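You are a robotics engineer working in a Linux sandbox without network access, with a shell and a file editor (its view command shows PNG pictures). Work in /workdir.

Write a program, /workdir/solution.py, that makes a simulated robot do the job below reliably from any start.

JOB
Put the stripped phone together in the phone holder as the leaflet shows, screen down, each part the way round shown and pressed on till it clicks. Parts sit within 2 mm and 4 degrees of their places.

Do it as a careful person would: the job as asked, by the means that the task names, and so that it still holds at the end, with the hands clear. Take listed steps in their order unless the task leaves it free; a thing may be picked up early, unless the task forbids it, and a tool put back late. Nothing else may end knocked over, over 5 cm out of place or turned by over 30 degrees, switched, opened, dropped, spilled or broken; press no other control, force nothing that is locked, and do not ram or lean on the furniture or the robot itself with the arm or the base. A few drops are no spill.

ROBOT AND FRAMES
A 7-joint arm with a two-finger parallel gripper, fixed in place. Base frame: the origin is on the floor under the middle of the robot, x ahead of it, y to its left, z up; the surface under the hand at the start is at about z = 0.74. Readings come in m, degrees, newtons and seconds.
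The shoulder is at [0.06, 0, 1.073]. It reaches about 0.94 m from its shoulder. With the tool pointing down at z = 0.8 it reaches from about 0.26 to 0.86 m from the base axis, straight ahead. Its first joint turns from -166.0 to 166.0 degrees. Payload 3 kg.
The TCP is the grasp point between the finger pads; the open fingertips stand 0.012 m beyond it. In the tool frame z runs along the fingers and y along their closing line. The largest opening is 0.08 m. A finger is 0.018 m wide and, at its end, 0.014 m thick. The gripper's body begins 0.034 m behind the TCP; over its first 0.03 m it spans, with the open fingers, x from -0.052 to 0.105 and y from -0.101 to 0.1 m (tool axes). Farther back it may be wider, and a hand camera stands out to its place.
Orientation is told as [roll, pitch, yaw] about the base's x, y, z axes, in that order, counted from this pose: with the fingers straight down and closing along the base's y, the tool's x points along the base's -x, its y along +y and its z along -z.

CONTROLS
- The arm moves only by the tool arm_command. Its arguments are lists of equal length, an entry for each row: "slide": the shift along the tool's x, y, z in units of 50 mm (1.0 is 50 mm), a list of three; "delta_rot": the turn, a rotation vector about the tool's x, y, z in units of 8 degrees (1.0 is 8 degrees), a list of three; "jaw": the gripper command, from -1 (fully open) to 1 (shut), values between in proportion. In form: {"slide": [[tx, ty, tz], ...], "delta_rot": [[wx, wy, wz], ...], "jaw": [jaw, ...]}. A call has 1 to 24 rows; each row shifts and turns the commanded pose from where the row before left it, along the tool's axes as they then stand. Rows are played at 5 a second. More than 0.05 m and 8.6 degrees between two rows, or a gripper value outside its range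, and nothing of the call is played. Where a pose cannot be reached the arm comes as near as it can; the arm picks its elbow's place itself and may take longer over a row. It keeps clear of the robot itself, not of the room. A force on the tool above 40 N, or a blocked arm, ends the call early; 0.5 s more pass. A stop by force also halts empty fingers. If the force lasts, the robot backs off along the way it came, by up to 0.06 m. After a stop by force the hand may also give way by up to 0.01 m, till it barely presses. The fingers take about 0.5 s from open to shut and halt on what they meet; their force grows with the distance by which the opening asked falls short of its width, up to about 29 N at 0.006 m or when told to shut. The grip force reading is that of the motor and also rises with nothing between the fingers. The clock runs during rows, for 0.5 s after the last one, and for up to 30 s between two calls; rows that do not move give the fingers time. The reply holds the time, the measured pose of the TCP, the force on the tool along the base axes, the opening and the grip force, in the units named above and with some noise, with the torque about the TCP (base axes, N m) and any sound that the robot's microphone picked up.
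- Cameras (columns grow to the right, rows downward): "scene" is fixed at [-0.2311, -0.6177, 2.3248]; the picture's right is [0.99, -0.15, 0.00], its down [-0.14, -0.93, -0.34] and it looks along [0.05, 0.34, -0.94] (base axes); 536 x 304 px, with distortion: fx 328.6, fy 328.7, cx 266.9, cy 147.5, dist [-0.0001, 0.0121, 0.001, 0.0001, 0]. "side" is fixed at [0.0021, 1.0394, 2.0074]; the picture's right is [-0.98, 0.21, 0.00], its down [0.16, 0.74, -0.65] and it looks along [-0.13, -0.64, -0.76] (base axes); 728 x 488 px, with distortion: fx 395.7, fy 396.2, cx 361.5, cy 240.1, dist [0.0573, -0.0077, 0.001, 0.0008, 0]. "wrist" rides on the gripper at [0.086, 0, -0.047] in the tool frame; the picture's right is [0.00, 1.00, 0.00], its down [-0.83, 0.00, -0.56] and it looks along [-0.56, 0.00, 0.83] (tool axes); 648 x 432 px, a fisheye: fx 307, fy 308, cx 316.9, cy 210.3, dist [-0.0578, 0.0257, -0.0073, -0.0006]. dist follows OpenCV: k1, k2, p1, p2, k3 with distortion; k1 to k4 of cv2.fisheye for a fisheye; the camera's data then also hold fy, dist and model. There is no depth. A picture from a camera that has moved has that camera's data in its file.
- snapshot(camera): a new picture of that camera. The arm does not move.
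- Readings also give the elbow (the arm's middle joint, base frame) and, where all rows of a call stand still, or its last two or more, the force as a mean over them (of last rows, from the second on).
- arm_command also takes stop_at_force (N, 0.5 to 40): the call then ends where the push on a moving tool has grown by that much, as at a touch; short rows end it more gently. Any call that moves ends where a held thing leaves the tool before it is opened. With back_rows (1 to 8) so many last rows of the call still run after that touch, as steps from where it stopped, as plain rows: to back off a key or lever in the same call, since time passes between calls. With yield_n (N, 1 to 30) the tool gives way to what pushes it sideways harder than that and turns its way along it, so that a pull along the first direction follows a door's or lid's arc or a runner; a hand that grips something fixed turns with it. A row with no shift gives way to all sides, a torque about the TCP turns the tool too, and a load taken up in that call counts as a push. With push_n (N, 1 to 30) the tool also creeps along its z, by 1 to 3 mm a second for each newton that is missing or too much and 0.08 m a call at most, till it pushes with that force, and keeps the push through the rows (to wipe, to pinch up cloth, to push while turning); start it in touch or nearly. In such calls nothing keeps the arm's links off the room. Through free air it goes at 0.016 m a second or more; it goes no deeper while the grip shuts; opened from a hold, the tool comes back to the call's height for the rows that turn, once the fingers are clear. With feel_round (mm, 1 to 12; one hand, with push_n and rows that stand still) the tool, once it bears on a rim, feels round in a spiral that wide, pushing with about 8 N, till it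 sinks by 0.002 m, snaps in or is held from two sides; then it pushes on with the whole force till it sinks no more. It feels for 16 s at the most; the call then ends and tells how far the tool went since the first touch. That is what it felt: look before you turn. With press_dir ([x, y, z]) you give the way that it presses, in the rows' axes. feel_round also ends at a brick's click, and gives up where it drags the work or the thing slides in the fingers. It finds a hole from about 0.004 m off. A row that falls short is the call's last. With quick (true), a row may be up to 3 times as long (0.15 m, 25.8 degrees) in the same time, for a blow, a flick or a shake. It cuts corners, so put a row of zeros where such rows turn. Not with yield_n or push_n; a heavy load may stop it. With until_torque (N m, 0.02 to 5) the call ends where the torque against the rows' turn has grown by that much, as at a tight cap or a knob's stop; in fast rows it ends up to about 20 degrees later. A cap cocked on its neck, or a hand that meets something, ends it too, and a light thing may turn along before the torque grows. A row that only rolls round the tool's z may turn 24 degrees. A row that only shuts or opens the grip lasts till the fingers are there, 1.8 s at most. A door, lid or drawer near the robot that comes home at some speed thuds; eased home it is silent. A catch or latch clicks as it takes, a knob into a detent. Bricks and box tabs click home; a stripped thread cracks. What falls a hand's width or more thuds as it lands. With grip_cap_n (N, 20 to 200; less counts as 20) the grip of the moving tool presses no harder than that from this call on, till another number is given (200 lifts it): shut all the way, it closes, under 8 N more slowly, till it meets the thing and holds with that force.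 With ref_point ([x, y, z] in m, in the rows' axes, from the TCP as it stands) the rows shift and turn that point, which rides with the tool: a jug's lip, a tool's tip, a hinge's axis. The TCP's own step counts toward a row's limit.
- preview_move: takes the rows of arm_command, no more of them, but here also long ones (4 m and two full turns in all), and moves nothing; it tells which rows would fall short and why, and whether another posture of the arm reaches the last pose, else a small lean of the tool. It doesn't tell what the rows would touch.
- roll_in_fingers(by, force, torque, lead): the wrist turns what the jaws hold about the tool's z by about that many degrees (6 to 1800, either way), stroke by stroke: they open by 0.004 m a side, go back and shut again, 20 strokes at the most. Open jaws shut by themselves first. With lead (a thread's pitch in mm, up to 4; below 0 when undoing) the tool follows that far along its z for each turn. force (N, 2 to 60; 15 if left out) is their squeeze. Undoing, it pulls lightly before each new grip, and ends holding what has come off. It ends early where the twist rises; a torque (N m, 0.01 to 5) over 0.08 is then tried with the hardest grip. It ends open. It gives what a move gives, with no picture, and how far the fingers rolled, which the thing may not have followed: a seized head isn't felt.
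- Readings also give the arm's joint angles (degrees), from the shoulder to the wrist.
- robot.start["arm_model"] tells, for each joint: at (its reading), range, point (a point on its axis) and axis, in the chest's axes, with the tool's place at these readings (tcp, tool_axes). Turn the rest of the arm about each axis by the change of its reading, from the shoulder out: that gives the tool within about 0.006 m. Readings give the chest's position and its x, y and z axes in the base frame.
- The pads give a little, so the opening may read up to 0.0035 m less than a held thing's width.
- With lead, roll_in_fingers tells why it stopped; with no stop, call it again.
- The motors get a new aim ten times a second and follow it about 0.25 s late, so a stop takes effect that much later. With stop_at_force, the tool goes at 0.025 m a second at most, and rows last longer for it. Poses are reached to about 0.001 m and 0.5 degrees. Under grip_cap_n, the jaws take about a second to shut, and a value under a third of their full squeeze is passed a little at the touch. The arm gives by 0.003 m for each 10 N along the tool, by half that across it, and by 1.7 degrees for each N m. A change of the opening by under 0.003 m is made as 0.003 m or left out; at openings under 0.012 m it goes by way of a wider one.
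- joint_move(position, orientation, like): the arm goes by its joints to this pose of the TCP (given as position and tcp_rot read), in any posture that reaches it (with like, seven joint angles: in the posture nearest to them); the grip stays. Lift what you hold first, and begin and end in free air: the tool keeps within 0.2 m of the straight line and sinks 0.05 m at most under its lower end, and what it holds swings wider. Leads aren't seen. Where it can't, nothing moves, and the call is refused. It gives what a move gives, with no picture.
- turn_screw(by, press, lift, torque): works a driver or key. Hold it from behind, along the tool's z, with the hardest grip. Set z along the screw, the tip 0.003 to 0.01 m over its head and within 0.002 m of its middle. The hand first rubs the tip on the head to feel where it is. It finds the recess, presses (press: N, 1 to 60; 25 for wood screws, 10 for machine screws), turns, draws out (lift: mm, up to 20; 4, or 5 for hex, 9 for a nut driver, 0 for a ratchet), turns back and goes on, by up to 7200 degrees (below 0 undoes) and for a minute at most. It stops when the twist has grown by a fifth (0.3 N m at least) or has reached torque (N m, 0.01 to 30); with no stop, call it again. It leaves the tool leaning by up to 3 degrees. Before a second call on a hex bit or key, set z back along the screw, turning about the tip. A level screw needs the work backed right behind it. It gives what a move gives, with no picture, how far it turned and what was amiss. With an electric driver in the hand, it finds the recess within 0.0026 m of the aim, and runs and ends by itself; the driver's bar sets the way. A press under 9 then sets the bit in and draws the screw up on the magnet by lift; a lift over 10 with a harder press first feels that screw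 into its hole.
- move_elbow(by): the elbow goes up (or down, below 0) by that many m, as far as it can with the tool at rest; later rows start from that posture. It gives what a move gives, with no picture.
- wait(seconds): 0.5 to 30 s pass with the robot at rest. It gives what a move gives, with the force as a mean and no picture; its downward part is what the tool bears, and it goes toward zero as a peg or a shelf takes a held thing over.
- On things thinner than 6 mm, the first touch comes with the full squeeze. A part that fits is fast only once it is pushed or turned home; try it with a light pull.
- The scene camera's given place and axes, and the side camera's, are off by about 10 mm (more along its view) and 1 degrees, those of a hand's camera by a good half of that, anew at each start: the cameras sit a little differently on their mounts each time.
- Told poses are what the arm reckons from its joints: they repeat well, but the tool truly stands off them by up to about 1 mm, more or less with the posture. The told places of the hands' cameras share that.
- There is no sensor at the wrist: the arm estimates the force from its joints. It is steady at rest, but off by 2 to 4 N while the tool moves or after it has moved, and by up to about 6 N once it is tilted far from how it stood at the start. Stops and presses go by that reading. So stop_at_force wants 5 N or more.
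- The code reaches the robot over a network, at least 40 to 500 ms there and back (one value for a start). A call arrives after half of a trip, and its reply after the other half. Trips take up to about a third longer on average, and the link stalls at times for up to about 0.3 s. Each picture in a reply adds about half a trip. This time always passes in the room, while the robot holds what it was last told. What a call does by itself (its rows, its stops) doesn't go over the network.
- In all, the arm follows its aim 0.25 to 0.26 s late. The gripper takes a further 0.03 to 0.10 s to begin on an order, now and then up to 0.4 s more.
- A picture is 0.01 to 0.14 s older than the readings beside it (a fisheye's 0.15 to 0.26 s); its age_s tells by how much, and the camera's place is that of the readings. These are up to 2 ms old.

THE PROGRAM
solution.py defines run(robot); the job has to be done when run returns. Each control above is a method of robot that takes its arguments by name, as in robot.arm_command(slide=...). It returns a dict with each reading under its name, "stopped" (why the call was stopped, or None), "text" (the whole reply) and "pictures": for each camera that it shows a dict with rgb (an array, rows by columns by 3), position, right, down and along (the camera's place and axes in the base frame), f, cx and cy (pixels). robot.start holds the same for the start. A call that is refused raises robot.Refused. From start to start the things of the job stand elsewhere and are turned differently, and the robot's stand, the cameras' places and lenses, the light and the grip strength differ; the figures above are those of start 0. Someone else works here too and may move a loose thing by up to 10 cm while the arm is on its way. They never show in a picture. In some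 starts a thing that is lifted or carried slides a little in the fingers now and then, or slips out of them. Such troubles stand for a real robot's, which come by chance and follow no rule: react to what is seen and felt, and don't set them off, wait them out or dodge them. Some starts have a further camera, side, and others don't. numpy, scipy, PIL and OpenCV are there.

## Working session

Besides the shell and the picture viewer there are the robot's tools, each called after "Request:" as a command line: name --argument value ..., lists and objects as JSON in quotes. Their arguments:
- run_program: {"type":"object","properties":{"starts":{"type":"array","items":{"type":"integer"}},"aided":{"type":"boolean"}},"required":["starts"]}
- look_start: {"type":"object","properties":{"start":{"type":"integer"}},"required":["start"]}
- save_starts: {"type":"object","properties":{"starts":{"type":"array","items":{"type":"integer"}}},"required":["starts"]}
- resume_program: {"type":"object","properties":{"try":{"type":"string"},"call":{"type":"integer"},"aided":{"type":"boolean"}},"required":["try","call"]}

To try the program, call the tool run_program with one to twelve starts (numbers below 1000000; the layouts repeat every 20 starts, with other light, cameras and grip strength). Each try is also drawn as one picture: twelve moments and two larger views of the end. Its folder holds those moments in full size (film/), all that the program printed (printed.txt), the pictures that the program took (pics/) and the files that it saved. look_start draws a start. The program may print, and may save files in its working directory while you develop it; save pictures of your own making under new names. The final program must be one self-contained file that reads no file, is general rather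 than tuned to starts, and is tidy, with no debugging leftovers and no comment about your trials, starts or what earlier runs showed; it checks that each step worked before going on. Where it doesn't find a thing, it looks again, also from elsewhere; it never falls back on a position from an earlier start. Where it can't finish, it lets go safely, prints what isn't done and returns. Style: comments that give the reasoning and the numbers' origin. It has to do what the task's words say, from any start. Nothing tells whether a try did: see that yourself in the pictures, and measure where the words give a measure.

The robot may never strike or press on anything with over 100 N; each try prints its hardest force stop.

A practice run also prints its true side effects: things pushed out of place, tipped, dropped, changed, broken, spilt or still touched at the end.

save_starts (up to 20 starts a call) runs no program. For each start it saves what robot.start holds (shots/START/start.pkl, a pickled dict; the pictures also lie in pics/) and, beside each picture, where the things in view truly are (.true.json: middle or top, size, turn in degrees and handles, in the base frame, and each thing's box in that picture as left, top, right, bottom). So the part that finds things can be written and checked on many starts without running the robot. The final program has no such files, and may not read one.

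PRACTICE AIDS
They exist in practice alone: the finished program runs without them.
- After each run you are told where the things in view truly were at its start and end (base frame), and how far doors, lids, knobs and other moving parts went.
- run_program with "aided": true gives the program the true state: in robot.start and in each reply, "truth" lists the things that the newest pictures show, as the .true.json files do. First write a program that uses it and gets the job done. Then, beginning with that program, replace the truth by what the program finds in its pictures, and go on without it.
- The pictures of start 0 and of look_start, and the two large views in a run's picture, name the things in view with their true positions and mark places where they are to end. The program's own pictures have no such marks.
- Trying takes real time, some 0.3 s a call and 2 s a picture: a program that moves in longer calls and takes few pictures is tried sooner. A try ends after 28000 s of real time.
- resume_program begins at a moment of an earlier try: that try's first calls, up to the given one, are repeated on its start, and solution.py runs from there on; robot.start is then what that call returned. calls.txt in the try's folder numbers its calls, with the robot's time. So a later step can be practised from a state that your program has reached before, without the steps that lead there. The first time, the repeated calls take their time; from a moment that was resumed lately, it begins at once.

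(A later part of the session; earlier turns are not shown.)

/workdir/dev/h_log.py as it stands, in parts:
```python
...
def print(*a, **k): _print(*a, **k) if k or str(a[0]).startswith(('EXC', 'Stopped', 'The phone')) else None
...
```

```bash
cd /workdir && cat src/c_vision.py; cat dev/brief.sh; cat dev/h_log.py; ls runs | tail -30
```

```text
# --------------------------------------------------------------------------------------
# Seeing: a template search in a plan view gives rough poses; fitting the model's edges to
# those of the picture makes them exact and tells how well the model explains the picture.
# --------------------------------------------------------------------------------------

def covers(shape, x, y, shrink):
    radius = np.where(x < shape.x, *shape.radii)
    a, b = np.abs(x - shape.x) - shape.w / 2 + radius, np.abs(y - shape.y) - shape.h / 2 + radius
    depth = radius - np.hypot(np.maximum(a, 0), np.maximum(b, 0)) - np.minimum(np.maximum(a, b), 0)
    return (depth > shrink) & (depth < shape.wall)


def cast(things, origin, rays, shrink=0.0, pitch=0.4):
    """How far each ray goes till it meets one of the (shapes, pose) things, and the colour there."""
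    depth, colour = np.full(len(rays), np.inf), np.full((len(rays), 3), np.nan)
    for shapes, where in things:
        o, d = apply(inv(where), origin), rays @ where[:3, :3]
        for s in shapes:
            slices = np.linspace(s.top, s.low, min(int(np.ceil((s.top - s.low) / pitch)), 20) + 1)
            t = (slices[:, None] - o[..., 2]) / np.where(np.abs(d[:, 2]) < 1e-9, 1e-9, d[:, 2])
            t[(t < 0) | ~covers(s, o[..., 0] + t * d[:, 0], o[..., 1] + t * d[:, 1], shrink)] = np.inf
            first = t.min(0)
            nearer = np.isfinite(first) & (first <= depth + 1e-6)       # a later mark paints over
            depth[nearer] = first[nearer]
            colour[nearer] = np.where(t.argmin(0)[nearer, None] == 0, s.colour, s.side)
    return depth, colour


def sunk(points, things):
    """How deep each point lies under the tops of the things; below 0 if it is above them."""
    return 100 - cast(things, points + (0, 0, 100), np.tile([0.0, 0.0, -1.0], (len(points), 1)), -0.7, np.inf)[0]


def outline(shape, step):
    """Points round a shape, about a step apart, and their outward normals."""
    points, normals = [], []
    for sx in SIGNS:
        radius = shape.radii[int(sx > 0)]
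        keep_off = max(radius, min(0.7, shape.w / 2, shape.h / 2))      # sharp corners blur
        for sy in SIGNS:
            corner = np.array([shape.w / 2, shape.h / 2])
            for axis in (0, 1):
                length = corner[axis] - keep_off
                count = int(np.ceil(length / step - 0.2))
                for k in range(count):
                    p, n = corner.copy(), np.zeros(2)
                    p[axis], n[1 - axis] = (k + 0.5) / count * length, 1
                    points.append(p * (sx, sy))
                    normals.append(n * (sx, sy))
            count = int(np.ceil(radius * np.pi / 2 / step)) if radius > 1.5 or radius == shape.w / 2 else 0
            for k in range(count):
                angle = (k + 0.5) / count * np.pi / 2
                n = np.array([np.cos(angle), np.sin(angle)])
                points.append((corner - radius + radius * n) * (sx, sy))
                normals.append(n * (sx, sy))
    return np.reshape(points, (-1, 2)) + (shape.x, shape.y), np.reshape(normals, (-1, 2))


def rims(shapes, pixel):
    """Points on the upper and lower rims of all shapes that pixels of this size resolve, their
    normals, and for each the number of the first shape of its kind."""
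    points, normals, kinds = [], [], []
    sizes = [(s.w, s.h) for s in shapes]
    for s in shapes:
        if min(s.w, s.h) < 2 * pixel:
            continue
        p, n = outline(s, min(2.5 * pixel * max(1.0, (s.w + s.h) / 40) ** 0.5, max(1.0, (s.w + s.h) / 8)))
        for z in {s.top, s.low}:
            points.append(np.c_[p, np.full(len(p), z)])
            normals.append(np.c_[n, np.zeros(len(p))])
            kinds.append(np.full(len(p), sizes.index((s.w, s.h))))
    return np.vstack(points), np.vstack(normals), np.concatenate(kinds)


# Edges of a model as a view should show them: points in the thing's axes, their pixels, the way
# across the edge, how the colour changes that way (zero if unknown), and each point's share.
Edges = namedtuple('Edges', 'points pixels across change share')


def contrast(slope, change):
    """How steeply the colour changes the expected way, or any way where none is expected."""
    return np.where(change.any(-1), np.sum(slope * change, -1), norm(slope, axis=-1))


class View:
    """A picture of the wrist camera, with the camera's pose and the hand as it stood."""

    def __init__(self, picture, tool, opening, mount):
        self.rgb = picture['rgb'].astype(np.float32)
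        self.focus = np.array([picture['f'], picture['fy']])
        self.middle = np.array([picture['cx'], picture['cy']])
        self.dist = picture['dist']
        self.tool, self.camera = tool, tool @ mount
        self.hand = hand_shapes(opening), tool

    def project(self, points, camera=None):
        p = apply(inv(self.camera if camera is None else camera), points)
        off_axis = np.maximum(np.hypot(p[..., 0], p[..., 1]), 1e-9)
        angle = np.arctan2(off_axis, p[..., 2])
        bent = angle * np.polyval([*self.dist[3::-1], 1.0], np.minimum(angle, 1.4) ** 2)
        return p[..., :2] * (bent / off_axis)[..., None] * self.focus + self.middle

    def within(self, pixels):
        """Inside the picture and the fisheye's circle, which closes in one focal length out."""
        size = np.array(self.rgb.shape[1::-1])
        return np.all((pixels > 4) & (pixels < size - 5), -1) & (norm(pixels - self.middle, axis=-1) < self.focus[0])

    def shows(self, points):
        eye = self.camera[:3, 3]
        hidden = cast([self.hand], eye, unit(points - eye))[0] < norm(points - eye, axis=1)
        return self.within(self.project(points)) & ~hidden

    def pixel_size(self, point):
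        return norm(point - self.camera[:3, 3]) / self.focus[0]

    def sample(self, pixels, image=None):
        pixels = pixels.astype(np.float32)
        return cv2.remap(self.rgb if image is None else image, pixels[..., 0], pixels[..., 1],
                         cv2.INTER_CUBIC, borderMode=cv2.BORDER_REPLICATE)

    def plan(self, plane, half, step):
        """The square of a plane within half of its origin, as seen from straight above."""
        ticks = np.arange(-half, half + 1) * step
        x, y = np.meshgrid(ticks, ticks)
        blur = max(0.3, 0.4 * step / self.pixel_size(plane[:3, 3]))     # against aliasing
        pixels = self.project(apply(plane, np.dstack([x, y, 0 * x])))
        return self.sample(pixels, cv2.GaussianBlur(self.rgb, (0, 0), blur))

    def expect(self, shapes, where, others=()):
        """The edges that a thing at that pose would show, among other things and the hand."""
        eye, size = self.camera[:3, 3], self.pixel_size(where[:3, 3])
        local, normals, kinds = rims(shapes, size)
        points, normals = apply(where, local), normals @ where[:3, :3].T
        rays, tangents = unit(points - eye), np.cross(where[:3, 2], normals)
        sideways = unit(np.cross(tangents, rays))
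        sideways *= np.sign(np.sum(sideways * normals, 1))[:, None]
        things = [*others, (shapes, where), self.hand]

        def beside(pixels, things):
            return cast(things, eye, unit(points + pixels * size * sideways - eye))[1]

        inner, outer = beside(-0.8, things), beside(0.8, things)
        change, pixels = np.nan_to_num(outer - inner), self.project(points)
        keep = (self.within(pixels) & (cast(things, eye, rays, 0.1)[0] > norm(points - eye, axis=1) - 0.3)
                & np.isnan(beside(-3, [self.hand])[:, 0]) & np.isnan(beside(3, [self.hand])[:, 0])
                & ((np.isnan(inner[:, 0]) != np.isnan(outer[:, 0])) | (norm(change, axis=1) > 40)))
        across = unit(self.project(points + 0.1 * tangents) - pixels)[:, ::-1] * (-1, 1)
        across *= np.sign(np.sum(across * (self.project(points + 0.1 * sideways) - pixels), 1))[:, None]
        share = np.bincount(kinds[keep])[kinds[keep]] ** -0.5           # so that marks count beside a long outline
        return Edges(local[keep], pixels[keep], across[keep], unit(change[keep]), share)

    def measure(self, edges, reach):
        """Finds the edges in the picture, up to reach pixels off: where, how surely, and the bright side."""
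        # Colour profiles across the edge, in quarter pixels, averaged over three along it.
        offsets = np.arange(-reach - 2, reach + 2.01, 0.25)
        line = edges.pixels[:, None] + offsets[:, None] * edges.across[:, None]
        profile = sum(self.sample(line + k * edges.across[:, None, ::-1] * (-1, 1)) for k in (-1, 0, 1)) / 3
        slope = 4 * gaussian_filter1d(profile, 2.8, axis=1, order=1, mode='nearest')
        strength = contrast(slope, edges.change[:, None])

        # Of the peaks the strongest wins, a near one before a far one.
        before, here, after = strength[:, 7:-9], strength[:, 8:-8], strength[:, 9:-7]
        merit = np.where((here >= before) & (here > after), here, 0) / (1 + (offsets[8:-8] / reach) ** 2)
        pick = np.arange(len(merit)), merit.argmax(1)
        a, b, c, seen = before[pick], here[pick], after[pick], slope[:, 8:-8][pick]
        found = offsets[8:-8][pick[1]] + 0.125 * np.clip((a - c) / np.minimum(a - 2 * b + c, -1e-6), -1, 1)
        agreement = np.clip((b / np.maximum(norm(seen, axis=1), 1e-6) - 0.4) / 0.3, 0, 1)
        weight = np.clip((b - 3) / 7, 0, 1) * agreement * (merit[pick] > 0)     # grain alone gives about 3
        return edges.pixels + found[:, None] * edges.across, weight, np.sign(seen.sum(1))


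def sweep(views, shapes, where, moves, others=()):
    """Returns the pose near where whose edges the views show best.

    moves are the farthest shifts and turns to try, a row of six each. Blends of them are drawn at
    random; then, round by round, the best twentieth is kept and new ones are strewn closer to it.
    """
    moves = np.array([m for m in moves if np.any(m)], float)
    seen = []
    for view in views:
        edges = view.expect(shapes, where, others)
        edges = Edges(*(column[::len(column) // 100 + 1] for column in edges))     # a hundred points will do
        if len(edges.points):
            seen.append((view, edges, np.gradient(cv2.GaussianBlur(view.rgb, (0, 0), 0.8), axis=(0, 1))))
    if not seen:
        return where

    def merit(blends):
        six = blends @ moves
        turns, total = Rotation.from_rotvec(six[:, 3:], degrees=True).as_matrix(), -0.01 * norm(blends, axis=1)
        for view, edges, (down, right) in seen:
            pixels = view.project(edges.points @ turns.transpose(0, 2, 1) + six[:, None, :3], inv(where) @ view.camera)
            slope = view.sample(pixels, right) * edges.across[:, :1] + view.sample(pixels, down) * edges.across[:, 1:]
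            strength = contrast(slope, edges.change)
            total += strength / (np.abs(strength) + 12) @ edges.share / edges.share.sum()
        return total

    rng = np.random.default_rng(0)
    blends = rng.uniform(-1, 1, (200 * max(1, len(moves) - 2) ** 2, len(moves)))
    for spread in (0.25, 0.18, 0.12, 0.08, 0.05, 0.03):
        best = blends[np.argsort(-merit(blends))[:len(blends) // 20]]
        blends = np.repeat(best, 19, 0)
        blends = np.vstack([best, np.clip(blends + rng.normal(0, spread, blends.shape), -1, 1)])
    return where @ nudge(blends[0] @ moves)


Fit = namedtuple('Fit', 'pose support')


def fit(shapes, where, views, slack, others=(), prior=None, reach=2.5):
    """Fits a thing's pose to the edges in the views, starting at where.

    slack says how far (x, y, z, then the turns about them) it may be from the prior pose. A seventh
    unknown is how far bright areas bleed into dark ones. support is the share of edges found.
    """
    prior = where if prior is None else prior
    spread = np.r_[slack, 0.3]
    free = np.flatnonzero(spread)
    x = np.r_[gap(prior, where) * (spread[:6] > 0), 0.0]

    def misses(x):
        place = prior @ nudge(x[:6])
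        return np.concatenate([np.sum((v.project(apply(place, e.points)) - found) * e.across, 1) - x[6] * bright
                               for v, e, found, _, bright in seen])

    for reach in np.geomspace(reach, 1.5, 2 + int(np.log(reach / 1.5) / 0.6)):
        expected = [v.expect(shapes, prior @ nudge(x[:6]), others) for v in views]
        seen = [(v, e, *v.measure(e, reach)) for v, e in zip(views, expected) if len(e.points)]
        if not seen:
            return Fit(where, 0.0)
        weight, miss = np.concatenate([entry[3] for entry in seen]), misses(x)
        rates = np.column_stack([(misses(x + 1e-3 * np.eye(7)[k]) - miss) / 1e-3 for k in free])
        step = np.zeros(len(free))
        for k in range(10):                 # outliers count less and less; a point is good to 0.5 px
            trust = weight / (1 + ((miss + rates @ step) / max(0.35, 0.6 * reach * 0.7 ** k)) ** 2) / 0.5 ** 2
            normal = rates.T @ (rates * trust[:, None]) + np.diag(spread[free] ** -2.0)
            step = -np.linalg.solve(normal, rates.T @ (trust * miss) + x[free] / spread[free] ** 2)
        x[free] += step
    good = weight * np.clip(2 - np.abs(misses(x)) / 0.5, 0, 1)
    return Fit(prior @ nudge(x[:6]), np.average(good, weights=np.concatenate([e.share for e in expected])))


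def search(view, shapes, ground, about, radius, swing=180.0, keep=3):
    """The likeliest poses of a thing on a ground of that colour, as (likeness, pose), best first.

    It is sought in the plane of the pose about, within radius of it and turned by up to swing.
    On a mixed ground, given as None, only the pattern of its top counts.
    """
    body = shapes[0]
    size, top = max(body.w, body.h), np.median([s.top for s in shapes])
    pixel = view.pixel_size(about[:3, 3])
    step = max(0.7 * pixel, size / 60)
    margin, ground = (-1.5 * step, body.colour) if ground is None else (2 + size / 25, ground)
    nx, ny = (int((side / 2 + margin) / step + 0.5) for side in (body.w, body.h))
    x, y = np.meshgrid(*((np.arange(2 * (2 * n + 1)) - 2 * n - 0.5) * step / 2 for n in (nx, ny)))
    grid, window = np.c_[x.ravel(), y.ravel(), np.full(x.size, top)], (2 * nx + 1, 2 * ny + 1)

    def template(where):
        """The thing as the camera would see it there, brought into the plane of its top."""
        eye = apply(inv(where), view.camera[:3, 3])
        colours = cast([(shapes, np.eye(4))], eye, unit(grid - eye), pitch=step)[1]
        image = np.where(np.isnan(colours), ground, colours).reshape(*x.shape, 3).astype(np.float32)
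        image = cv2.GaussianBlur(image, (0, 0), max(1.0, 1.7 * pixel / step))       # as soft as the picture
        image = cv2.resize(image, window, interpolation=cv2.INTER_AREA)
        image -= image.mean((0, 1))
        return image / norm(image)

    span = int(radius / step)
    half = span + int(np.hypot(nx, ny)) + 2
    plan = view.plan(about @ pose(z=top), half, step)
    count = int(np.ceil(swing / np.degrees(3 * step / size)))           # the ends move by 1.5 steps
    off = np.hypot(*np.meshgrid(*[np.arange(-span, span + 1)] * 2)) > span + 0.5
    hits = []
    for yaw in np.linspace(-swing, swing, 2 * count + 1)[int(swing == 180):]:
        turned, turn = about @ pose(yaw=yaw), pose(yaw=yaw)[:2, :2]
        image = cv2.warpAffine(plan, np.c_[turn, half - turn @ (span + nx, span + ny)],
                               (2 * (span + nx) + 1, 2 * (span + ny) + 1), flags=cv2.WARP_INVERSE_MAP | cv2.INTER_LINEAR)
        variance = (cv2.blur(image * image, window) - cv2.blur(image, window) ** 2).sum(2)[ny:-ny, nx:-nx]
        # Normalised correlation, with a floor under the variance so that plain ground scores low.
        likeness = cv2.matchTemplate(image, template(turned), cv2.TM_CCORR) / np.sqrt(np.prod(window) * (variance + 300))
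        likeness[off] = -1
        for _ in range(keep + 2):
            _, best, _, at = cv2.minMaxLoc(likeness)
            hits.append((best, turned @ pose(*(np.array(at) - span) * step)))
            cv2.circle(likeness, at, min(nx, ny), -1, -1)
    chosen = []
    for best, where in sorted(hits, key=lambda hit: -hit[0]):
        if best < 0.2 or len(chosen) == keep:
            break
        if not any(norm(gap(other, where)[:2]) < min(body.w, body.h) / 2 and abs(gap(other, where)[5]) < 45
                   for _, other in chosen) and view.shows(apply(where, [[0, 0, top]]))[0]:
            chosen.append((best, where))
    return chosen


def locate_holder(view, about, radius, swing, slack):
    """The best fit of the holder near a pose, or None if the view doesn't show it."""
    moves = np.diag((5, 5, 0, 0, 0, 6))                                 # how rough the search leaves it
    fits = [fit(HOLDER, sweep([view], HOLDER, where, moves), [view], slack, reach=7.5)
            for _, where in search(view, HOLDER, MAT, about, radius, swing)]
    return max((f for f in fits if f.support > 0.65), key=lambda f: f.support, default=None)


def sightings(view, part, hint):
    """The likeliest poses of a part near a hint, on whatever ground is round it."""
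    plan = view.plan(hint, 20, (length_of(part) + 20) / 40)
    ground = np.median(np.vstack([plan[0], plan[-1], plan[:, 0], plan[:, -1]]), axis=0)
    if is_small(part):                      # 16 mm keeps off its like, which lies 42 mm away on the rest
        return search(view, part.shapes, ground, hint, 16, part.period / 2, keep=2)
    return [hit for colour in (ground, None) for hit in search(view, part.shapes, colour, hint, 35, keep=2)]


def recognise(views, part, hint, others):
    """Fits a part near a level hint to a steep view and any further ones. Returns the best fit,
    and a merit by which it can be compared with other parts in the same place."""
    body, hits = part.shapes[0], sightings(views[0], part, hint)
    loose, turn = 1.5 + length_of(part) / 40, 6 if part.period else 0

    def best(rise, give):
        fits = [Fit(hint, 0.0)]
        for _, where in hits:
            # One view leaves the distance open, so the part may lie anywhere along its line of sight.
            sight = unit(apply(inv(where), views[0].camera[:3, 3]))
            pitch, roll = np.minimum(35, np.degrees(rise / np.array([body.w, body.h])))
            moves = [*np.diag((loose, loose, 0, roll, pitch, turn)), (*14 * sight, 0, 0, 0)]
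            where = sweep(views, part.shapes, where, moves, others)
            found = fit(part.shapes, where, views, (3, 3, 3, give, give, turn), others, reach=3)
            # Sunk into other things it would have hardly any edges left to miss.
            if np.median(sunk(apply(found.pose, rims([body._replace(low=0)], 1)[0]), others)) < 1.2:
                # The arm's errors shift each view by up to 1 mm, so each judges the fit by itself.
                supports = [fit(part.shapes, found.pose, [view], (0.5, 0.5, 0, 0, 0, 0), others).support for view in views]
                fits.append(Fit(found.pose, np.mean(supports)))
        return max(fits, key=lambda f: f.support)

    found = best(0, 0.3)
    # A part that has fallen may lean on something, one end up to 26 mm above the other. The tilt
    # of a small one hardly shows, so there it is only believed if a level fit fails.
    if found.support < (0.55 if is_small(part) else 0.85 if len(views) > 1 else 0.65):
        leaning = best(26, 4)
        if leaning.support > found.support + 0.05:
            found = leaning
    return found, found.support + max((likeness for likeness, _ in hits), default=0)


def track(view, part, held, carried):
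    """Fits the part between the fingers; the fit's pose is in tool axes.

    Closing pads let it ride up by 2 mm and roll by 8 degrees, but don't shift it along the tool's x.
    Once carried it may also have sunk, or slid along the pads; of a small one the camera can't tell
    the two apart. Such a slide is only believed if it explains the picture clearly better.
    """
    expected = view.tool @ held
    axes = np.kron(np.eye(2), held[:3, :3])             # turns moves in tool axes into the part's
    slack = np.abs(np.array([0.3, 1, 2, 4, 2, 0.5]) @ axes)

    def within(moves, prior=None):
        return fit(part.shapes, sweep([view], part.shapes, expected, np.diag(moves) @ axes), [view], slack, prior=prior)

    found = within((0, 1, 2.5, 8, 0, 0), expected)
    if carried:
        for moves in [(0, 1, 5, 8, 0, 0), (8, 1, 4, 5, 8, 0)][:1 if is_small(part) else 2]:
            slid = within(moves)
            if slid.support > found.support + 0.1:
                found = slid
    return found._replace(pose=inv(view.tool) @ found.pose)

# brief.sh RUN : outcome lines with their troubles
for d in /workdir/runs/$1_*; do echo "$(basename $d): $(grep -c 'RESULT.*True' $d/log.txt) clicks; $(tail -1 $d/log.txt); $(grep ^holder $d/log.txt | cut -c7-140)"
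awk '/^====/{t="";p=$2" "$3} /TROUBLE/{s=$0; sub(/ *TROUBLE /,"",s); sub(/the arm stopped: stopped in row [0-9]*: /,"",s); sub(/; the commanded.*one/,"",s); sub(/it has to be taken anew/,"anew",s); sub(/INJECTED drop/,"inj",s); t=t" | "substr(s,1,60)} /^OUTCOME/{print "  " substr($0,9) t; t=""} /RESULT.*True/{if(t!="" && '${2:-0}'){print "  " p t; t=""}}' $d/log.txt; done


# ======================= development harness =======================
import pickle as _pk, time as _time, traceback as _tb, sys as _sys
np.set_printoptions(precision=2, suppress=True, linewidth=200)
_LOG = open('log.txt', 'w'); _META = []; _T0 = _time.time()
def log(*a): print(*a, file=_LOG); _LOG.flush()
def ps(m): return '[%.1f %.1f %.1f | %.1f %.1f %.1f]' % (*m[:3, 3], *Rotation.from_matrix(m[:3, :3]).as_euler('xyz', degrees=True)[::-1])
class _Robot:
    def __init__(s, r): s.r = r; s.start = r.start; s.Refused = r.Refused; s.n = 0; s.truth = r.start.get('truth'); s.known = {}; s.note(s.truth)
    def note(s, truth):
        for t in truth or []:
            if 'size' not in t or any(k in t['name'] for k in ('thumb','plug','controller')): continue
            new = (tuple(np.round(1e3 * np.array(t['centre']))), t['yaw'], t['tilt']); old = s.known.get(t['name'])
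            if old and (norm(np.subtract(new[0], old[0])) > 0.5 or new[1:] != old[1:]): log('      truth', t['name'], [int(v) for v in new[0]], new[1:])
            s.known[t['name']] = new
    def __getattr__(s, name):
        def call(**kw):
            s.n += 1; r = getattr(s.r, name)(**kw)
            if name == 'snapshot': s.truth = r.get('truth'); s.note(s.truth)
            extra = [l for l in r['text'].split('\n') if l.split(':')[0] not in ('t','position','tcp_rot','force','moment','grip_width','grip_force','joint angles','elbow','chest position','chest axes','stops so far','mean force') and not l.startswith('joints allow')]
            if name != 'snapshot' and extra: log('      #%d %s: %s' % (s.n, name, ' | '.join(extra)))
            return r
        return call
_look = Arm.look
def _look2(s):
    v = _look(s); v.n = s.robot.n
    _META.append(dict(n=s.robot.n, tool=s.here, opening=s.opening, mount=s.mount, truth=s.robot.truth, label=s.__dict__.pop('label', _sys._getframe(2 if _sys._getframe(1).f_code.co_name == 'look_at' else 1).f_code.co_name), part=_STATE.get('part'), extra=s.__dict__.pop('extra', _STATE['job'].state(_STATE['P']) if 'job' in _STATE else {})))
    _pk.dump(_META, open('meta.pkl', 'wb')); return v
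Arm.look = _look2
_STATE = {}
_mp = Job.mount_part
def _mp2(s, part):
    _STATE.update(part=part.name, P=part, job=s); return _mp(s, part)
Job.mount_part = _mp2
_print = print
def print(*a, **k): _print(*a, **k) if k or str(a[0]).startswith(('EXC', 'Stopped', 'The phone')) else None
_run = run
def run(robot):
    robot = _Robot(robot)
    try: _run(robot)
    except Exception: log(_tb.format_exc()); print('EXC', _tb.format_exc().splitlines()[-1])
    log('calls', robot.n, 'time %.0f' % (_time.time() - _T0))
038_start229
038_start249
038_start3
038_start4
039_start209
040_start229
041_start305
041_start309
041_start310
041_start312
041_start313
041_start314
041_start315
041_start316
041_start317
041_start318
041_start319
041_start329
042_start340
042_start341
042_start342
042_start343
042_start344
042_start346
042_start347
042_start348
042_start351
042_start353
042_start357
042_start360
```

```bash
cd /workdir && for d in runs/041_start313 runs/041_start317 runs/042_start357 runs/042_start353; do echo "== $d"; grep -E "^====|  grip |gripped|TROUBLE|RESULT|lay aside" $d/log.txt | awk '/^====/{p=$0} /  grip /{ if ($0 !~ /0.0 -?0.0\] opening/ ) print p, $0} /TROUBLE/{print}' | cut -c1-200 | head -30; done; echo; sed -n 1,60p runs/042_start348/log.txt | cut -c1-260; tail -12 runs/042_start348/calls.txt | cut -c1-400
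```

```text
== runs/041_start313
==== inner cover 350   grip 270 [-0.0 -0.0 0.3 | -90.0 25.0 0.0] opening 53.8 False spare 15
  TROUBLE it has to be taken anew 367
==== loudspeaker 434   grip 270 [0.0 0.0 1.5 | -90.0 0.0 -18.0] opening 22.9 False spare 10
  TROUBLE it has to be taken anew 453
==== loudspeaker 434   grip 180 [-0.0 -0.0 1.5 | 180.0 15.0 0.0] opening 61.5 False spare 210
  TROUBLE it has to be taken anew 493
== runs/041_start317
==== inner cover 355   grip 270 [0.0 0.0 0.3 | -90.0 25.0 0.0] opening 53.8 False spare 13
  TROUBLE it has to be taken anew 367
  TROUBLE it has to be taken anew 464
== runs/042_start357
==== inner cover 346   grip 270 [-0.0 -0.0 0.3 | -90.0 25.0 0.0] opening 53.8 False spare 12
  TROUBLE it has to be taken anew 358
  TROUBLE it has to be taken anew 441
== runs/042_start353
==== inner cover 345   grip 270 [-0.0 -0.0 0.3 | -90.0 25.0 0.0] opening 53.8 False spare 15
  TROUBLE it has to be taken anew 358
==== loudspeaker 427   grip 270 [-0.0 -0.0 1.5 | -90.0 0.0 -18.0] opening 22.9 False spare 10
  TROUBLE the arm stopped: stopped in row 6: the held thing left the tool; the commanded pose is now the measured one 447
  TROUBLE the fingers do not get down beside it 555
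  TROUBLE it is not between the fingers 723
  TROUBLE it is not between the fingers 750
  TROUBLE it is not between the fingers 796
  TROUBLE the fingers do not get down beside it 991
==== loudspeaker 427   grip 180 [-4.5 -6.0 9.0 | 180.0 0.0 -4.0] opening 73.5 False spare 10
  TROUBLE the fingers do not get down beside it 1091
==== loudspeaker 427   grip 180 [-4.5 -3.0 1.3 | 180.0 0.0 -4.0] opening 67.5 False spare 42
  TROUBLE it is not between the fingers 1315
  TROUBLE it is not between the fingers 1508
  TROUBLE it is not between the fingers 1724
==== loudspeaker 427   grip 180 [-0.0 -6.0 1.4 | 180.0 0.0 -4.0] opening 73.5 False spare 37
  TROUBLE it is not between the fingers 2047
==== loudspeaker 427   grip 180 [-0.0 -0.0 1.5 | 180.0 0.0 18.0] opening 61.5 False spare 112
  TROUBLE it is not between the fingers 2485
==== loudspeaker 427   grip 180 [-4.5 0.0 2.4 | 180.0 0.0 -4.0] opening 61.5 False spare 57
  TROUBLE it is not between the fingers 2650
==== loudspeaker 427   grip 180 [-4.5 0.0 1.5 | 180.0 0.0 -4.0] opening 61.5 False spare 66
  TROUBLE it is not between the fingers 2842
  TROUBLE the fingers do not get down beside it 3002

  view 0 (array([ 1.79, -0.38,  0.53, -0.32,  0.31,  0.02]), '1.00')
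  view 1 (array([-2.81,  2.68,  0.38,  0.  ,  0.  , -0.08]), '0.91')
  view 2 (array([ 0.33,  4.02, -0.73, -0.06, -0.09,  0.09]), '0.99')
  view 3 (array([ 0.16,  0.41,  0.14, -0.03, -0.06,  0.02]), '0.85')
  view 4 (array([-0.37,  0.42,  0.06, -0.07,  0.14, -0.01]), '0.84')
  view 5 (array([-0.19, -0.32, -0.17, -0.01,  0.07, -0.  ]), '0.86')
  view 6 (array([ 0.04, -0.03, -0.36, -0.09,  0.15, -0.02]), '1.00')
  view 7 (array([ 0.11,  0.04, -0.15,  0.02,  0.11, -0.01]), '0.85')
  solved [468.8 277.6 740.1 | -45.1 0.0 0.0] mount [-1.62 -2.96 13.34 -0.31 -0.22 -0.2 ] 8 [0.25 0.18 0.28 0.1  0.11 0.07]
  view 8 (array([-0.11,  0.44,  0.16,  0.11,  0.1 , -0.01]), '0.89')
  solved [468.8 277.6 740.1 | -45.1 0.0 0.0] mount [-1.59 -2.91 13.35 -0.3  -0.21 -0.17] 9 [0.25 0.36 0.31 0.11 0.12 0.07]
  view 9 (array([-0.14,  0.04, -0.01,  0.04, -0.06, -0.01]), '0.89')
  solved [468.7 277.7 740.1 | -45.1 0.0 0.0] mount [-1.55 -2.92 13.34 -0.31 -0.21 -0.18] 10 [0.25 0.33 0.31 0.1  0.12 0.06]
  view 10 (array([-0.12, -0.34, -0.03, -0.16,  0.08, -0.  ]), '1.00')
  solved [468.7 277.6 739.9 | -45.1 0.0 0.0] mount [-1.54 -3.02 13.48 -0.3  -0.21 -0.18] 11 [0.24 0.36 0.29 0.15 0.12 0.06]
      #37 arm_command: stopped in row 5: the force on the tool passed its limit at 40 N (the readings are from after the stop); the commanded pose is now the measured one
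calls 37 time 68
26 39.5 s arm_command
27 39.8 s snapshot
28 43.0 s arm_command
29 44.3 s arm_command
30 44.6 s snapshot
31 46.6 s arm_command
32 49.2 s arm_command
33 51.1 s arm_command
34 52.9 s arm_command
35 54.6 s arm_command
36 56.3 s arm_command
37 57.9 s arm_command
```

```bash
cd /workdir && grep -h "  grip " runs/0[34]*/log.txt | grep -E " -?1[78]\.[0-9]\] opening" | wc -l; grep -E "  grip " runs/0[234]*/log.txt | grep -E " -?1[78]\.[0-9]\] opening" | cut -c1-200; echo; awk '/^==== loudspeaker/{f=1} f' runs/042_start353/log.txt | head -60 | cut -c1-220
```

```text
3
runs/041_start313/log.txt:  grip 270 [0.0 0.0 1.5 | -90.0 0.0 -18.0] opening 22.9 False spare 10
runs/042_start353/log.txt:  grip 270 [-0.0 -0.0 1.5 | -90.0 0.0 -18.0] opening 22.9 False spare 10
runs/042_start353/log.txt:  grip 180 [-0.0 -0.0 1.5 | 180.0 0.0 18.0] opening 61.5 False spare 112

==== loudspeaker 427
      truth inner cover [442, 588, 765] (-45.0, 0)
  inspect [-195.6 67.3 10.6 | -2.9 0.0 0.0] [-194.2 66.9 11.8 | -2.7 0.0 -0.1] 0.94
  recognised ('[-194.5 67.6 10.6 | -2.7 0.1 -0.1]', '0.96') 1.90
  again [-194.5 67.6 10.8 | -2.5 0.2 -0.2] 0.94
  grip 270 [-0.0 -0.0 1.5 | -90.0 0.0 -18.0] opening 22.9 False spare 10
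  descent 4.0:3 1.2:3 0.1:3  [-0.04  0.01 -0.08]
      #447 arm_command: stopped in row 6: the held thing left the tool; the commanded pose is now the measured one
  TROUBLE the arm stopped: stopped in row 6: the held thing left the tool; the commanded pose is now the measured one 447
      truth long loudspeaker [355, 770, 747] (142.0, 180)
      truth small parts rest [287, 726, 748] (-46.0, 0)
  inspect [-194.7 67.8 10.8 | -2.5 0.0 0.0] [-224.5 65.7 7.5 | 7.2 -0.1 0.1] 0.42
  recognised ('[-228.0 66.7 -0.2 | -172.5 0.0 0.2]', '0.41') 1.26
  overview -195 68 0.88(-226 63) 0.86(-226 63) 0.58(-96 12) 0.58(-96 12) 0.67(-226 63) 0.65(-226 63) 0.44(-96 13) 0.44(-96 -15) 0.48(-84 22) 0.47(-74 26) 0.47(-83 38) 0.46(-77 29)
  inspect [-226.4 62.8 10.8 | -174.3 0.0 0.0] [-229.0 66.2 1.1 | -172.6 -10.4 1.9] 0.49
  inspect [-225.8 63.2 10.8 | -172.6 0.0 0.0] [-229.0 66.6 -0.5 | -172.9 0.1 0.0] 0.45
  recognised ('[-228.9 66.7 -0.8 | -172.8 0.0 -0.1]', '0.44') 1.32
  inspect [-95.7 11.6 10.8 | 180.0 0.0 0.0] [-95.8 16.4 14.4 | -174.0 -36.2 -6.6] 0.40
  inspect [-84.4 22.5 10.8 | -97.1 0.0 0.0] [-91.7 -9.3 20.5 | -0.8 -7.0 10.8] 0.32
  inspect [-73.9 26.4 10.8 | 74.3 0.0 0.0] [-79.6 26.5 14.1 | -100.1 0.0 0.0] 0.17
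  inspect [-82.9 38.1 10.8 | -131.4 0.0 0.0] [-94.6 2.9 14.4 | 175.4 -38.1 6.1] 0.30
  inspect [-95.7 -15.2 10.8 | 0.0 0.0 0.0] [-90.5 -14.5 9.0 | 179.9 -0.1 0.0] 0.35
  overview -235 -15 0.91(-224 64) 0.89(-224 64) 0.57(-224 53) 0.56(-226 75) 0.71(-224 64) 0.69(-224 64) 0.51(-365 67) 0.51(-383 48) 0.55(-362 -18) 0.51(-360 -28) 0.51(-230 93) 0.50(-360 -16)
  inspect [-223.5 52.6 10.8 | -171.4 0.0 0.0] [-228.7 67.0 -1.9 | -172.7 0.0 0.0] 0.47
  inspect [-231.5 64.7 10.8 | -172.7 0.0 0.0] [-229.5 67.5 -4.0 | -172.6 -0.1 0.0] 0.48
      #489 arm_command: out of reach, approached as far as the arm can: row 12 (row 12: the arm is stretched; short by 0.003 m and 4.0 degrees)
  recognised ('[-228.5 66.8 -0.8 | -172.8 -0.1 -0.1]', '0.46') 1.31
  inspect [-226.1 75.5 10.8 | -174.3 0.0 0.0] [-227.8 67.2 3.4 | -172.6 -0.0 -0.0] 0.47
  inspect [-226.1 66.8 10.8 | -172.6 0.0 0.0] [-229.0 66.9 -1.1 | -173.0 0.1 0.0] 0.46
  recognised ('[-228.9 66.6 -1.1 | -172.8 0.0 0.0]', '0.43') 1.29
  inspect [-361.6 -17.7 10.8 | 180.0 0.0 0.0] [-336.6 -41.3 11.1 | 179.0 -0.1 -0.0] 0.32
  inspect [-360.2 -28.4 10.8 | 2.9 0.0 0.0] [-333.7 -11.0 23.7 | 179.0 -0.1 -0.0] 0.31
  inspect [-230.3 92.9 10.8 | 14.3 0.0 0.0] [-227.1 67.1 3.1 | -172.7 -0.0 -0.0] 0.44
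  inspect [-224.6 66.5 10.8 | -172.7 0.0 0.0] [-230.4 65.6 4.7 | -172.9 0.0 -0.1] 0.43
  recognised ('[-229.1 66.6 -0.9 | -172.8 0.0 -0.1]', '0.44') 1.32
  overview 0 -15 0.64(5 -20) 0.63(4 -20) 0.62(3 22) 0.62(4 21) 0.52(5 -20) 0.51(5 -20) 0.51(4 21) 0.50(5 21) 0.60(-26 -32) 0.60(24 3) 0.59(-12 -32) 0.59(31 -43) 0.60(26 3) 0.58(-21 -31) 0.57(9 3) 0.57(-8 -31)
  inspect [4.6 -20.2 10.8 | -88.6 0.0 0.0] [4.6 -20.2 10.8 | -88.6 0.0 0.0] 0.00
  inspect [2.7 21.5 10.8 | -91.4 0.0 0.0] [2.7 21.5 10.8 | -91.4 0.0 0.0] 0.00
  inspect [-25.9 -31.9 10.8 | 180.0 0.0 0.0] [-33.3 -31.6 17.6 | 177.7 0.0 0.0] 0.18
  inspect [24.1 3.4 10.8 | 177.1 0.0 0.0] [24.1 3.4 10.8 | 177.1 0.0 0.0] 0.00
  inspect [-11.6 -31.9 10.8 | 180.0 0.0 0.0] [-27.4 -31.6 16.3 | 179.4 -0.0 0.0] 0.18
  inspect [31.2 -42.6 10.8 | 0.0 0.0 0.0] [0.6 -43.3 24.3 | -1.1 -0.0 -0.0] 0.17
  inspect [-20.6 -31.1 20.5 | -171.4 0.0 0.0] [8.3 -22.0 31.8 | -89.9 0.0 0.0] 0.39
  inspect [8.9 2.7 20.5 | 180.0 0.0 0.0] [17.7 4.1 30.6 | 179.0 0.0 -0.0] 0.63
  recognised ('[23.5 2.7 15.2 | -179.0 0.3 0.1]', '0.51') 1.09
  grip 180 [0.0 0.0 7.7 | 180.0 0.0 0.0] opening 61.5 True spare 107
  descent 17.1:0 14.6:-0 12.7:0 9.4:0 7.4:-0 5.2:1 3.2:-2 -0.1:0 -0.1:0  [-0.16  0.02  0.14]
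  TROUBLE the fingers do not get down beside it 555
  inspect [23.4 2.7 15.2 | -179.0 0.0 0.0] [18.8 3.7 30.0 | -178.3 0.0 0.0] 0.62
  recognised ('[-0.8 -19.5 19.1 | -92.3 31.7 -2.6]', '0.40') 0.98
  inspect [-194.7 67.8 10.8 | -2.5 0.0 0.0] [-224.6 65.6 7.5 | 6.8 -0.1 0.2] 0.41
  recognised ('[-228.3 66.7 -0.2 | -172.7 -0.1 0.1]', '0.41') 1.28
  overview 23 3 0.59(4 24) 0.59(3 -20) 0.59(7 24) 0.59(3 -20) 0.49(21 24) 0.48(21 24) 0.48(8 24) 0.48(8 24) 0.57(25 4) 0.56(5 4) 0.51(57 -33) 0.51(26 -6) 0.58(24 1) 0.57(7 1) 0.51(55 -34) 0.50(26 -5)
  inspect [4.3 23.7 10.8 | -91.4 0.0 0.0] [4.3 23.7 10.8 | -91.4 0.0 0.0] 0.00
  inspect [3.5 -20.1 10.8 | -88.6 0.0 0.0] [3.5 -20.1 10.8 | -88.6 0.0 0.0] 0.00
  inspect [7.1 0.9 20.5 | 180.0 0.0 0.0] [22.3 1.1 21.8 | 176.8 17.1 13.2] 0.65
  recognised ('[-8.4 2.6 23.0 | -179.6 0.2 -0.0]', '0.35') 0.94
  inspect [55.4 -33.9 20.5 | -174.3 0.0 0.0] [53.2 -32.0 24.5 | -176.6 0.0 0.0] 0.23
  inspect [25.7 -6.1 10.8 | 2.9 0.0 0.0] [25.7 -6.1 10.8 | 2.9 0.0 0.0] 0.00
  inspect [21.1 24.1 10.8 | -88.6 0.0 0.0] [21.1 24.1 10.8 | -88.6 0.0 0.0] 0.00
```

```bash
cd /workdir && cat runs/042_start348/printed.txt | cut -c1-600; ls runs/042_start348; grep -h "^holder" runs/04[12]*/log.txt | cut -c1-200; cat dev/h_stop.py; cat dev/build.py
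```

```text
Stopped, since the arm stopped: stopped in row 5: the force on the tool passed its limit at 40 N (the readings are from after the stop); the commanded pose is now the measured one. Not put in: frame, headphone module, earpiece, coin motor, main board, camera, charging board, inner cover, loudspeaker, battery, back shell.
calls.txt
film
film.png
log.txt
meta.pkl
pics
printed.txt
solution.py
holder [469.0 489.8 740.3 | -45.1 0.0 0.0] felt - seen -0.1 10.7:1 9.8:1 8.8:2 6.9:2 6.9:3 6.9:6 6.9:8 
holder [575.1 454.4 740.7 | -45.2 0.0 0.0] felt - seen -0.4 11.5:0 10.6:0 8.3:0 7.4:0 6.7:1 6.6:3 6.6:7 6.6:9 
holder [574.2 384.3 740.2 | -44.9 0.0 0.0] felt - seen 0.4 10.8:-0 9.9:-1 8.6:-1 7.7:-1 7.5:4 7.5:6 7.5:8 
holder [503.6 384.4 740.3 | -45.0 0.0 0.0] felt - seen 0.4 10.6:-0 9.7:1 8.8:1 7.4:3 7.4:6 7.4:8 
holder [468.0 560.2 739.8 | -45.0 0.0 0.0] felt - seen -0.7 11.1:0 9.1:1 8.0:0 7.3:0 6.3:1 6.3:5 6.3:7 6.3:9 
holder [539.4 348.7 740.7 | -45.1 0.0 0.0] felt - seen 0.4 11.2:0 10.1:0 8.0:1 7.5:2 7.5:4 7.5:6 7.5:11 
holder [326.8 419.9 740.9 | -44.9 0.0 0.0] felt - seen 0.5 10.8:0 10.1:1 9.0:0 7.6:3 7.6:4 7.6:9 
holder [433.7 455.7 741.7 | -45.0 0.0 0.0] felt - seen 1.1 11.4:0 9.3:1 8.4:2 8.1:3 8.1:6 8.1:8 
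holder [468.6 560.8 740.4 | -44.9 0.0 0.0] felt - seen -0.1 10.7:1 9.5:1 8.5:1 7.5:1 6.9:3 6.9:5 6.9:7 6.9:11 
holder [503.9 525.9 740.8 | -45.1 0.0 0.0] felt - seen 0.2 11.4:0 10.3:2 8.2:1 7.4:0 7.2:2 7.2:5 7.2:7 7.2:9 
holder [539.3 419.7 740.7 | -44.9 0.0 0.0] felt - seen 0.4 10.5:1 9.4:1 8.6:1 7.4:3 7.4:4 7.4:8 
holder [573.3 455.5 740.6 | -45.0 0.0 0.0] felt - seen -0.5 11.1:-1 9.8:-1 9.0:-1 7.9:-1 6.5:1 6.5:2 6.5:6 6.5:8 
holder [578.1 -86.2 741.1 | -90.2 0.0 0.0] felt - seen 0.0 11.5:-1 9.3:-0 8.2:-0 7.3:0 7.1:3 7.1:6 7.0:8 
holder [469.1 419.1 740.6 | -45.0 0.0 0.0] felt - seen 0.8 11.0:0 10.1:-0 8.8:0 7.9:-0 7.8:2 7.8:7 7.8:9 
holder [433.9 383.4 740.7 | -45.1 0.0 0.0] felt - seen 0.4 10.4:0 9.5:2 8.5:2 7.4:4 7.4:5 7.4:10 
holder [503.9 384.2 740.5 | -45.0 0.0 0.0] felt - seen 0.0 10.7:-0 9.7:-1 8.8:-1 7.8:0 7.0:3 7.0:5 7.0:8 
holder [503.2 384.2 739.9 | -45.0 0.0 0.0] felt - seen 0.1 10.5:0 9.3:1 8.4:1 7.2:2 7.1:4 7.1:8 
holder [433.5 384.0 740.1 | -45.1 0.0 0.0] felt - seen -0.0 11.0:1 10.2:0 8.0:0 7.1:1 7.1:3 7.1:5 7.0:10 
holder [469.2 348.8 739.6 | -45.0 0.0 0.0] felt - seen 0.2 10.9:0 10.1:-0 7.7:0 7.3:1 7.3:3 7.3:5 7.2:8 
holder [362.9 383.9 740.7 | -45.1 0.0 0.0] felt - seen 0.8 11.4:0 10.4:-0 8.3:0 7.8:2 7.8:3 7.8:8 
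holder [468.9 560.6 740.6 | -45.1 0.0 0.0] felt - seen -0.1 11.1:1 9.2:0 8.3:2 7.4:1 6.9:4 6.9:7 
holder [469.0 560.6 740.4 | -45.0 0.0 0.0] felt - seen 0.5 11.8:0 10.0:1 8.8:1 7.7:2 7.5:3 7.5:6 7.5:8 
holder [577.8 -85.0 740.3 | -90.1 0.0 0.0] felt - seen -0.2 11.4:-0 9.3:0 8.3:0 7.4:1 6.8:2 6.8:6 6.8:9 

# stop early
_put = Job.put_in
_cnt = {}
def _put2(s, part):
    _cnt[part.name] = _cnt.get(part.name, 0) + 1
    if part.name == 'main board' or _cnt[part.name] > 1:
        s.look_at(s.seat(PARTS[2])[:3, 3], 130, 18, yaw_of(s.holder) + 90)
        raise RuntimeError('enough')
    return _put(s, part)
Job.put_in = _put2
_play = Arm.play
def _play2(s, poses, **o):
    _play(s, poses, **o)
    if _STATE.get('part') in ('earpiece', 'headphone module') and 'job' in _STATE:
        j = _STATE['job']; seat = j.seat(_STATE['P'])
        h, a = apply(inv(seat), (s.here @ pose(z=TIP))[:3, 3]), apply(inv(seat), (s.aim @ pose(z=TIP))[:3, 3])
        if norm(h) < 15: log('        %d %s here' % (s.robot.n, _sys._getframe(1).f_code.co_name), h, 'aim', a, 'F', np.array(s.reply['force']), 'open %.1f' % s.opening, s.reply['grip_force'])
Arm.play = _play2
import glob,sys,re
t=''.join(open(f).read() for f in sorted(glob.glob('/workdir/src/*.py')))
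clean=''.join(l for l in t.splitlines(True) if not l.rstrip().endswith('#dbg'))
open('/workdir/dev/prog.py','w').write(clean)
if len(sys.argv)>1:
    if sys.argv[1]=='-': open('/workdir/solution.py','w').write(clean)
    else: open('/workdir/solution.py','w').write(t+''.join(open(f).read() for f in sys.argv[1:]))
```

```bash
cd /workdir && cp solution.py dev/solution_h042.py && cat > solution.py <<'EOF'
import numpy as np
def run(robot):
    s = robot.start
    print({k: s[k] for k in ('t','position','tcp_rot','force','grip_width','grip_force','stopped')})
    print(s['text'][:900])
    for k in range(7):
        r = robot.arm_command(slide=[[0,0,1.3/3/50]]*3+[[0,0,0]]*2, delta_rot=[[0,0,0]]*5, jaw=[1]*5)
        print(k, r['position'], r['force'], r['grip_width'], r['grip_force'], r['stopped'])
        if r['force'][2] > 9: break
EOF
```

```text
(no output)
```

Request:
resume_program --try "042_start348" --call 37

```text
start 348: the program ran to its end; ended at 65 s after 4 calls; force stops 1, the hardest at 40 N; side effects: none; picture: runs/043_start348/film.png
truly, at the start (base frame, m): phone frame middle [0.542, 0.022, 0.754], turned -56.0 degrees; coin motor middle [0.204, 0.425, 0.753], turned -42.0 degrees; grilled earpiece middle [0.235, 0.397, 0.753], turned -42.0 degrees; headphone module middle [0.266, 0.369, 0.753], turned -42.0 degrees; phone main board middle [0.273, 0.474, 0.753], turned -42.0 degrees; square camera middle [0.297, 0.341, 0.754], turned -42.0 degrees; narrow charging board middle [0.336, 0.417, 0.753], turned -42.0 degrees; inner cover middle [0.338, 0.539, 0.753], turned -42.0 degrees; long loudspeaker middle [0.398, 0.485, 0.754], turned -42.0 degrees; flat battery middle [0.618, 0.073, 0.754], turned -56.0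 degrees; phone back shell middle [0.695, 0.124, 0.755], turned -56.0 degrees; small parts rest middle [0.313, 0.451, 0.748], turned -42.0 degrees; phone leaflet middle [0.671, 0.455, 0.873], turned -49.0 degrees; small plug middle [0.189, 0.522, 0.744], turned -45.0 degrees; large parts rest middle [0.618, 0.073, 0.749], turned -56.0 degrees; charging lead middle [0.084, 0.487, 0.742]
truly, at the end (base frame, m): phone frame middle [0.542, 0.022, 0.754], turned -56.0 degrees; phone main board middle [0.273, 0.474, 0.753], turned -42.0 degrees; square camera middle [0.297, 0.341, 0.754], turned -42.0 degrees; narrow charging board middle [0.336, 0.417, 0.753], turned -42.0 degrees; inner cover middle [0.338, 0.539, 0.753], turned -42.0 degrees; long loudspeaker middle [0.398, 0.485, 0.754], turned -42.0 degrees; flat battery middle [0.618, 0.073, 0.754], turned -56.0 degrees; phone back shell middle [0.695, 0.124, 0.755], turned -56.0 degrees; small parts rest middle [0.313, 0.451, 0.748], turned -42.0 degrees; phone leaflet middle [0.671, 0.455, 0.873], turned -49.0 degrees; large parts rest middle [0.618, 0.073, 0.749], turned -56.0 degrees; small plug middle [0.189, 0.522, 0.744], turned -45.0 degrees; blue phone middle [0.259, 0.655, 0.769], turned -45.0 degrees; charging lead middle [0.084, 0.487, 0.742]; large plug middle [0.119, 0.593, 0.744], turned -45.0 degrees
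{'t': 57.9, 'position': [0.4382, 0.3085, 0.7692], 'tcp_rot': [-0.1, 0.2, 134.8], 'force': [1.0, -0.5, -0.2], 'grip_width': 0.0, 'grip_force': 28.5, 'stopped': 'stopped in row 5: the force on the tool passed its limit at 40 N (the readings are from after the stop); the commanded pose is now the measured one'}
t: 57.9
position: [0.4382, 0.3085, 0.7692]
tcp_rot: [-0.1, 0.2, 134.8]
force: [1.0, -0.5, -0.2]
mean force: [-1.0, -1.53, 6.89]
moment: [-0.1, 0.09, 0.07]
grip_width: 0.0
grip_force: 28.5
joint angles: [-0.5, 32.6, 33.4, 134.4, -46.4, 24.4, -62.6]
elbow: [0.289, 0.043, 1.302]
joints allow a turn about the tool's z of: [260.0, -160.0]
chest position: [-0.0001, 0.0, 1.073]
chest axes: [[1.0, 0.0, 0.0001], [0.0, 1.0, 0.0], [-0.0001, 0.0, 1.0]]
stops so far: 1, the hardest at 40 N
stopped in row 5: the force on the tool passed its limit at 40 N (the readings are from after the stop); the commanded pose is now the measured one
0 [0.4385, 0.3087, 0.7691] [0.5, -0.8, 2.1] 0.0 0.0 None
1 [0.4385, 0.3087, 0.7691] [-0.1, -1.4, 4.9] 0.0 0.2 None
2 [0.4385, 0.3087, 0.7691] [-0.7, -2.3, 7.6] 0.0 0.7 None
3 [0.4385, 0.3087, 0.7691] [-2.0, -3.4, 13.2] 0.0 0.6 None
```

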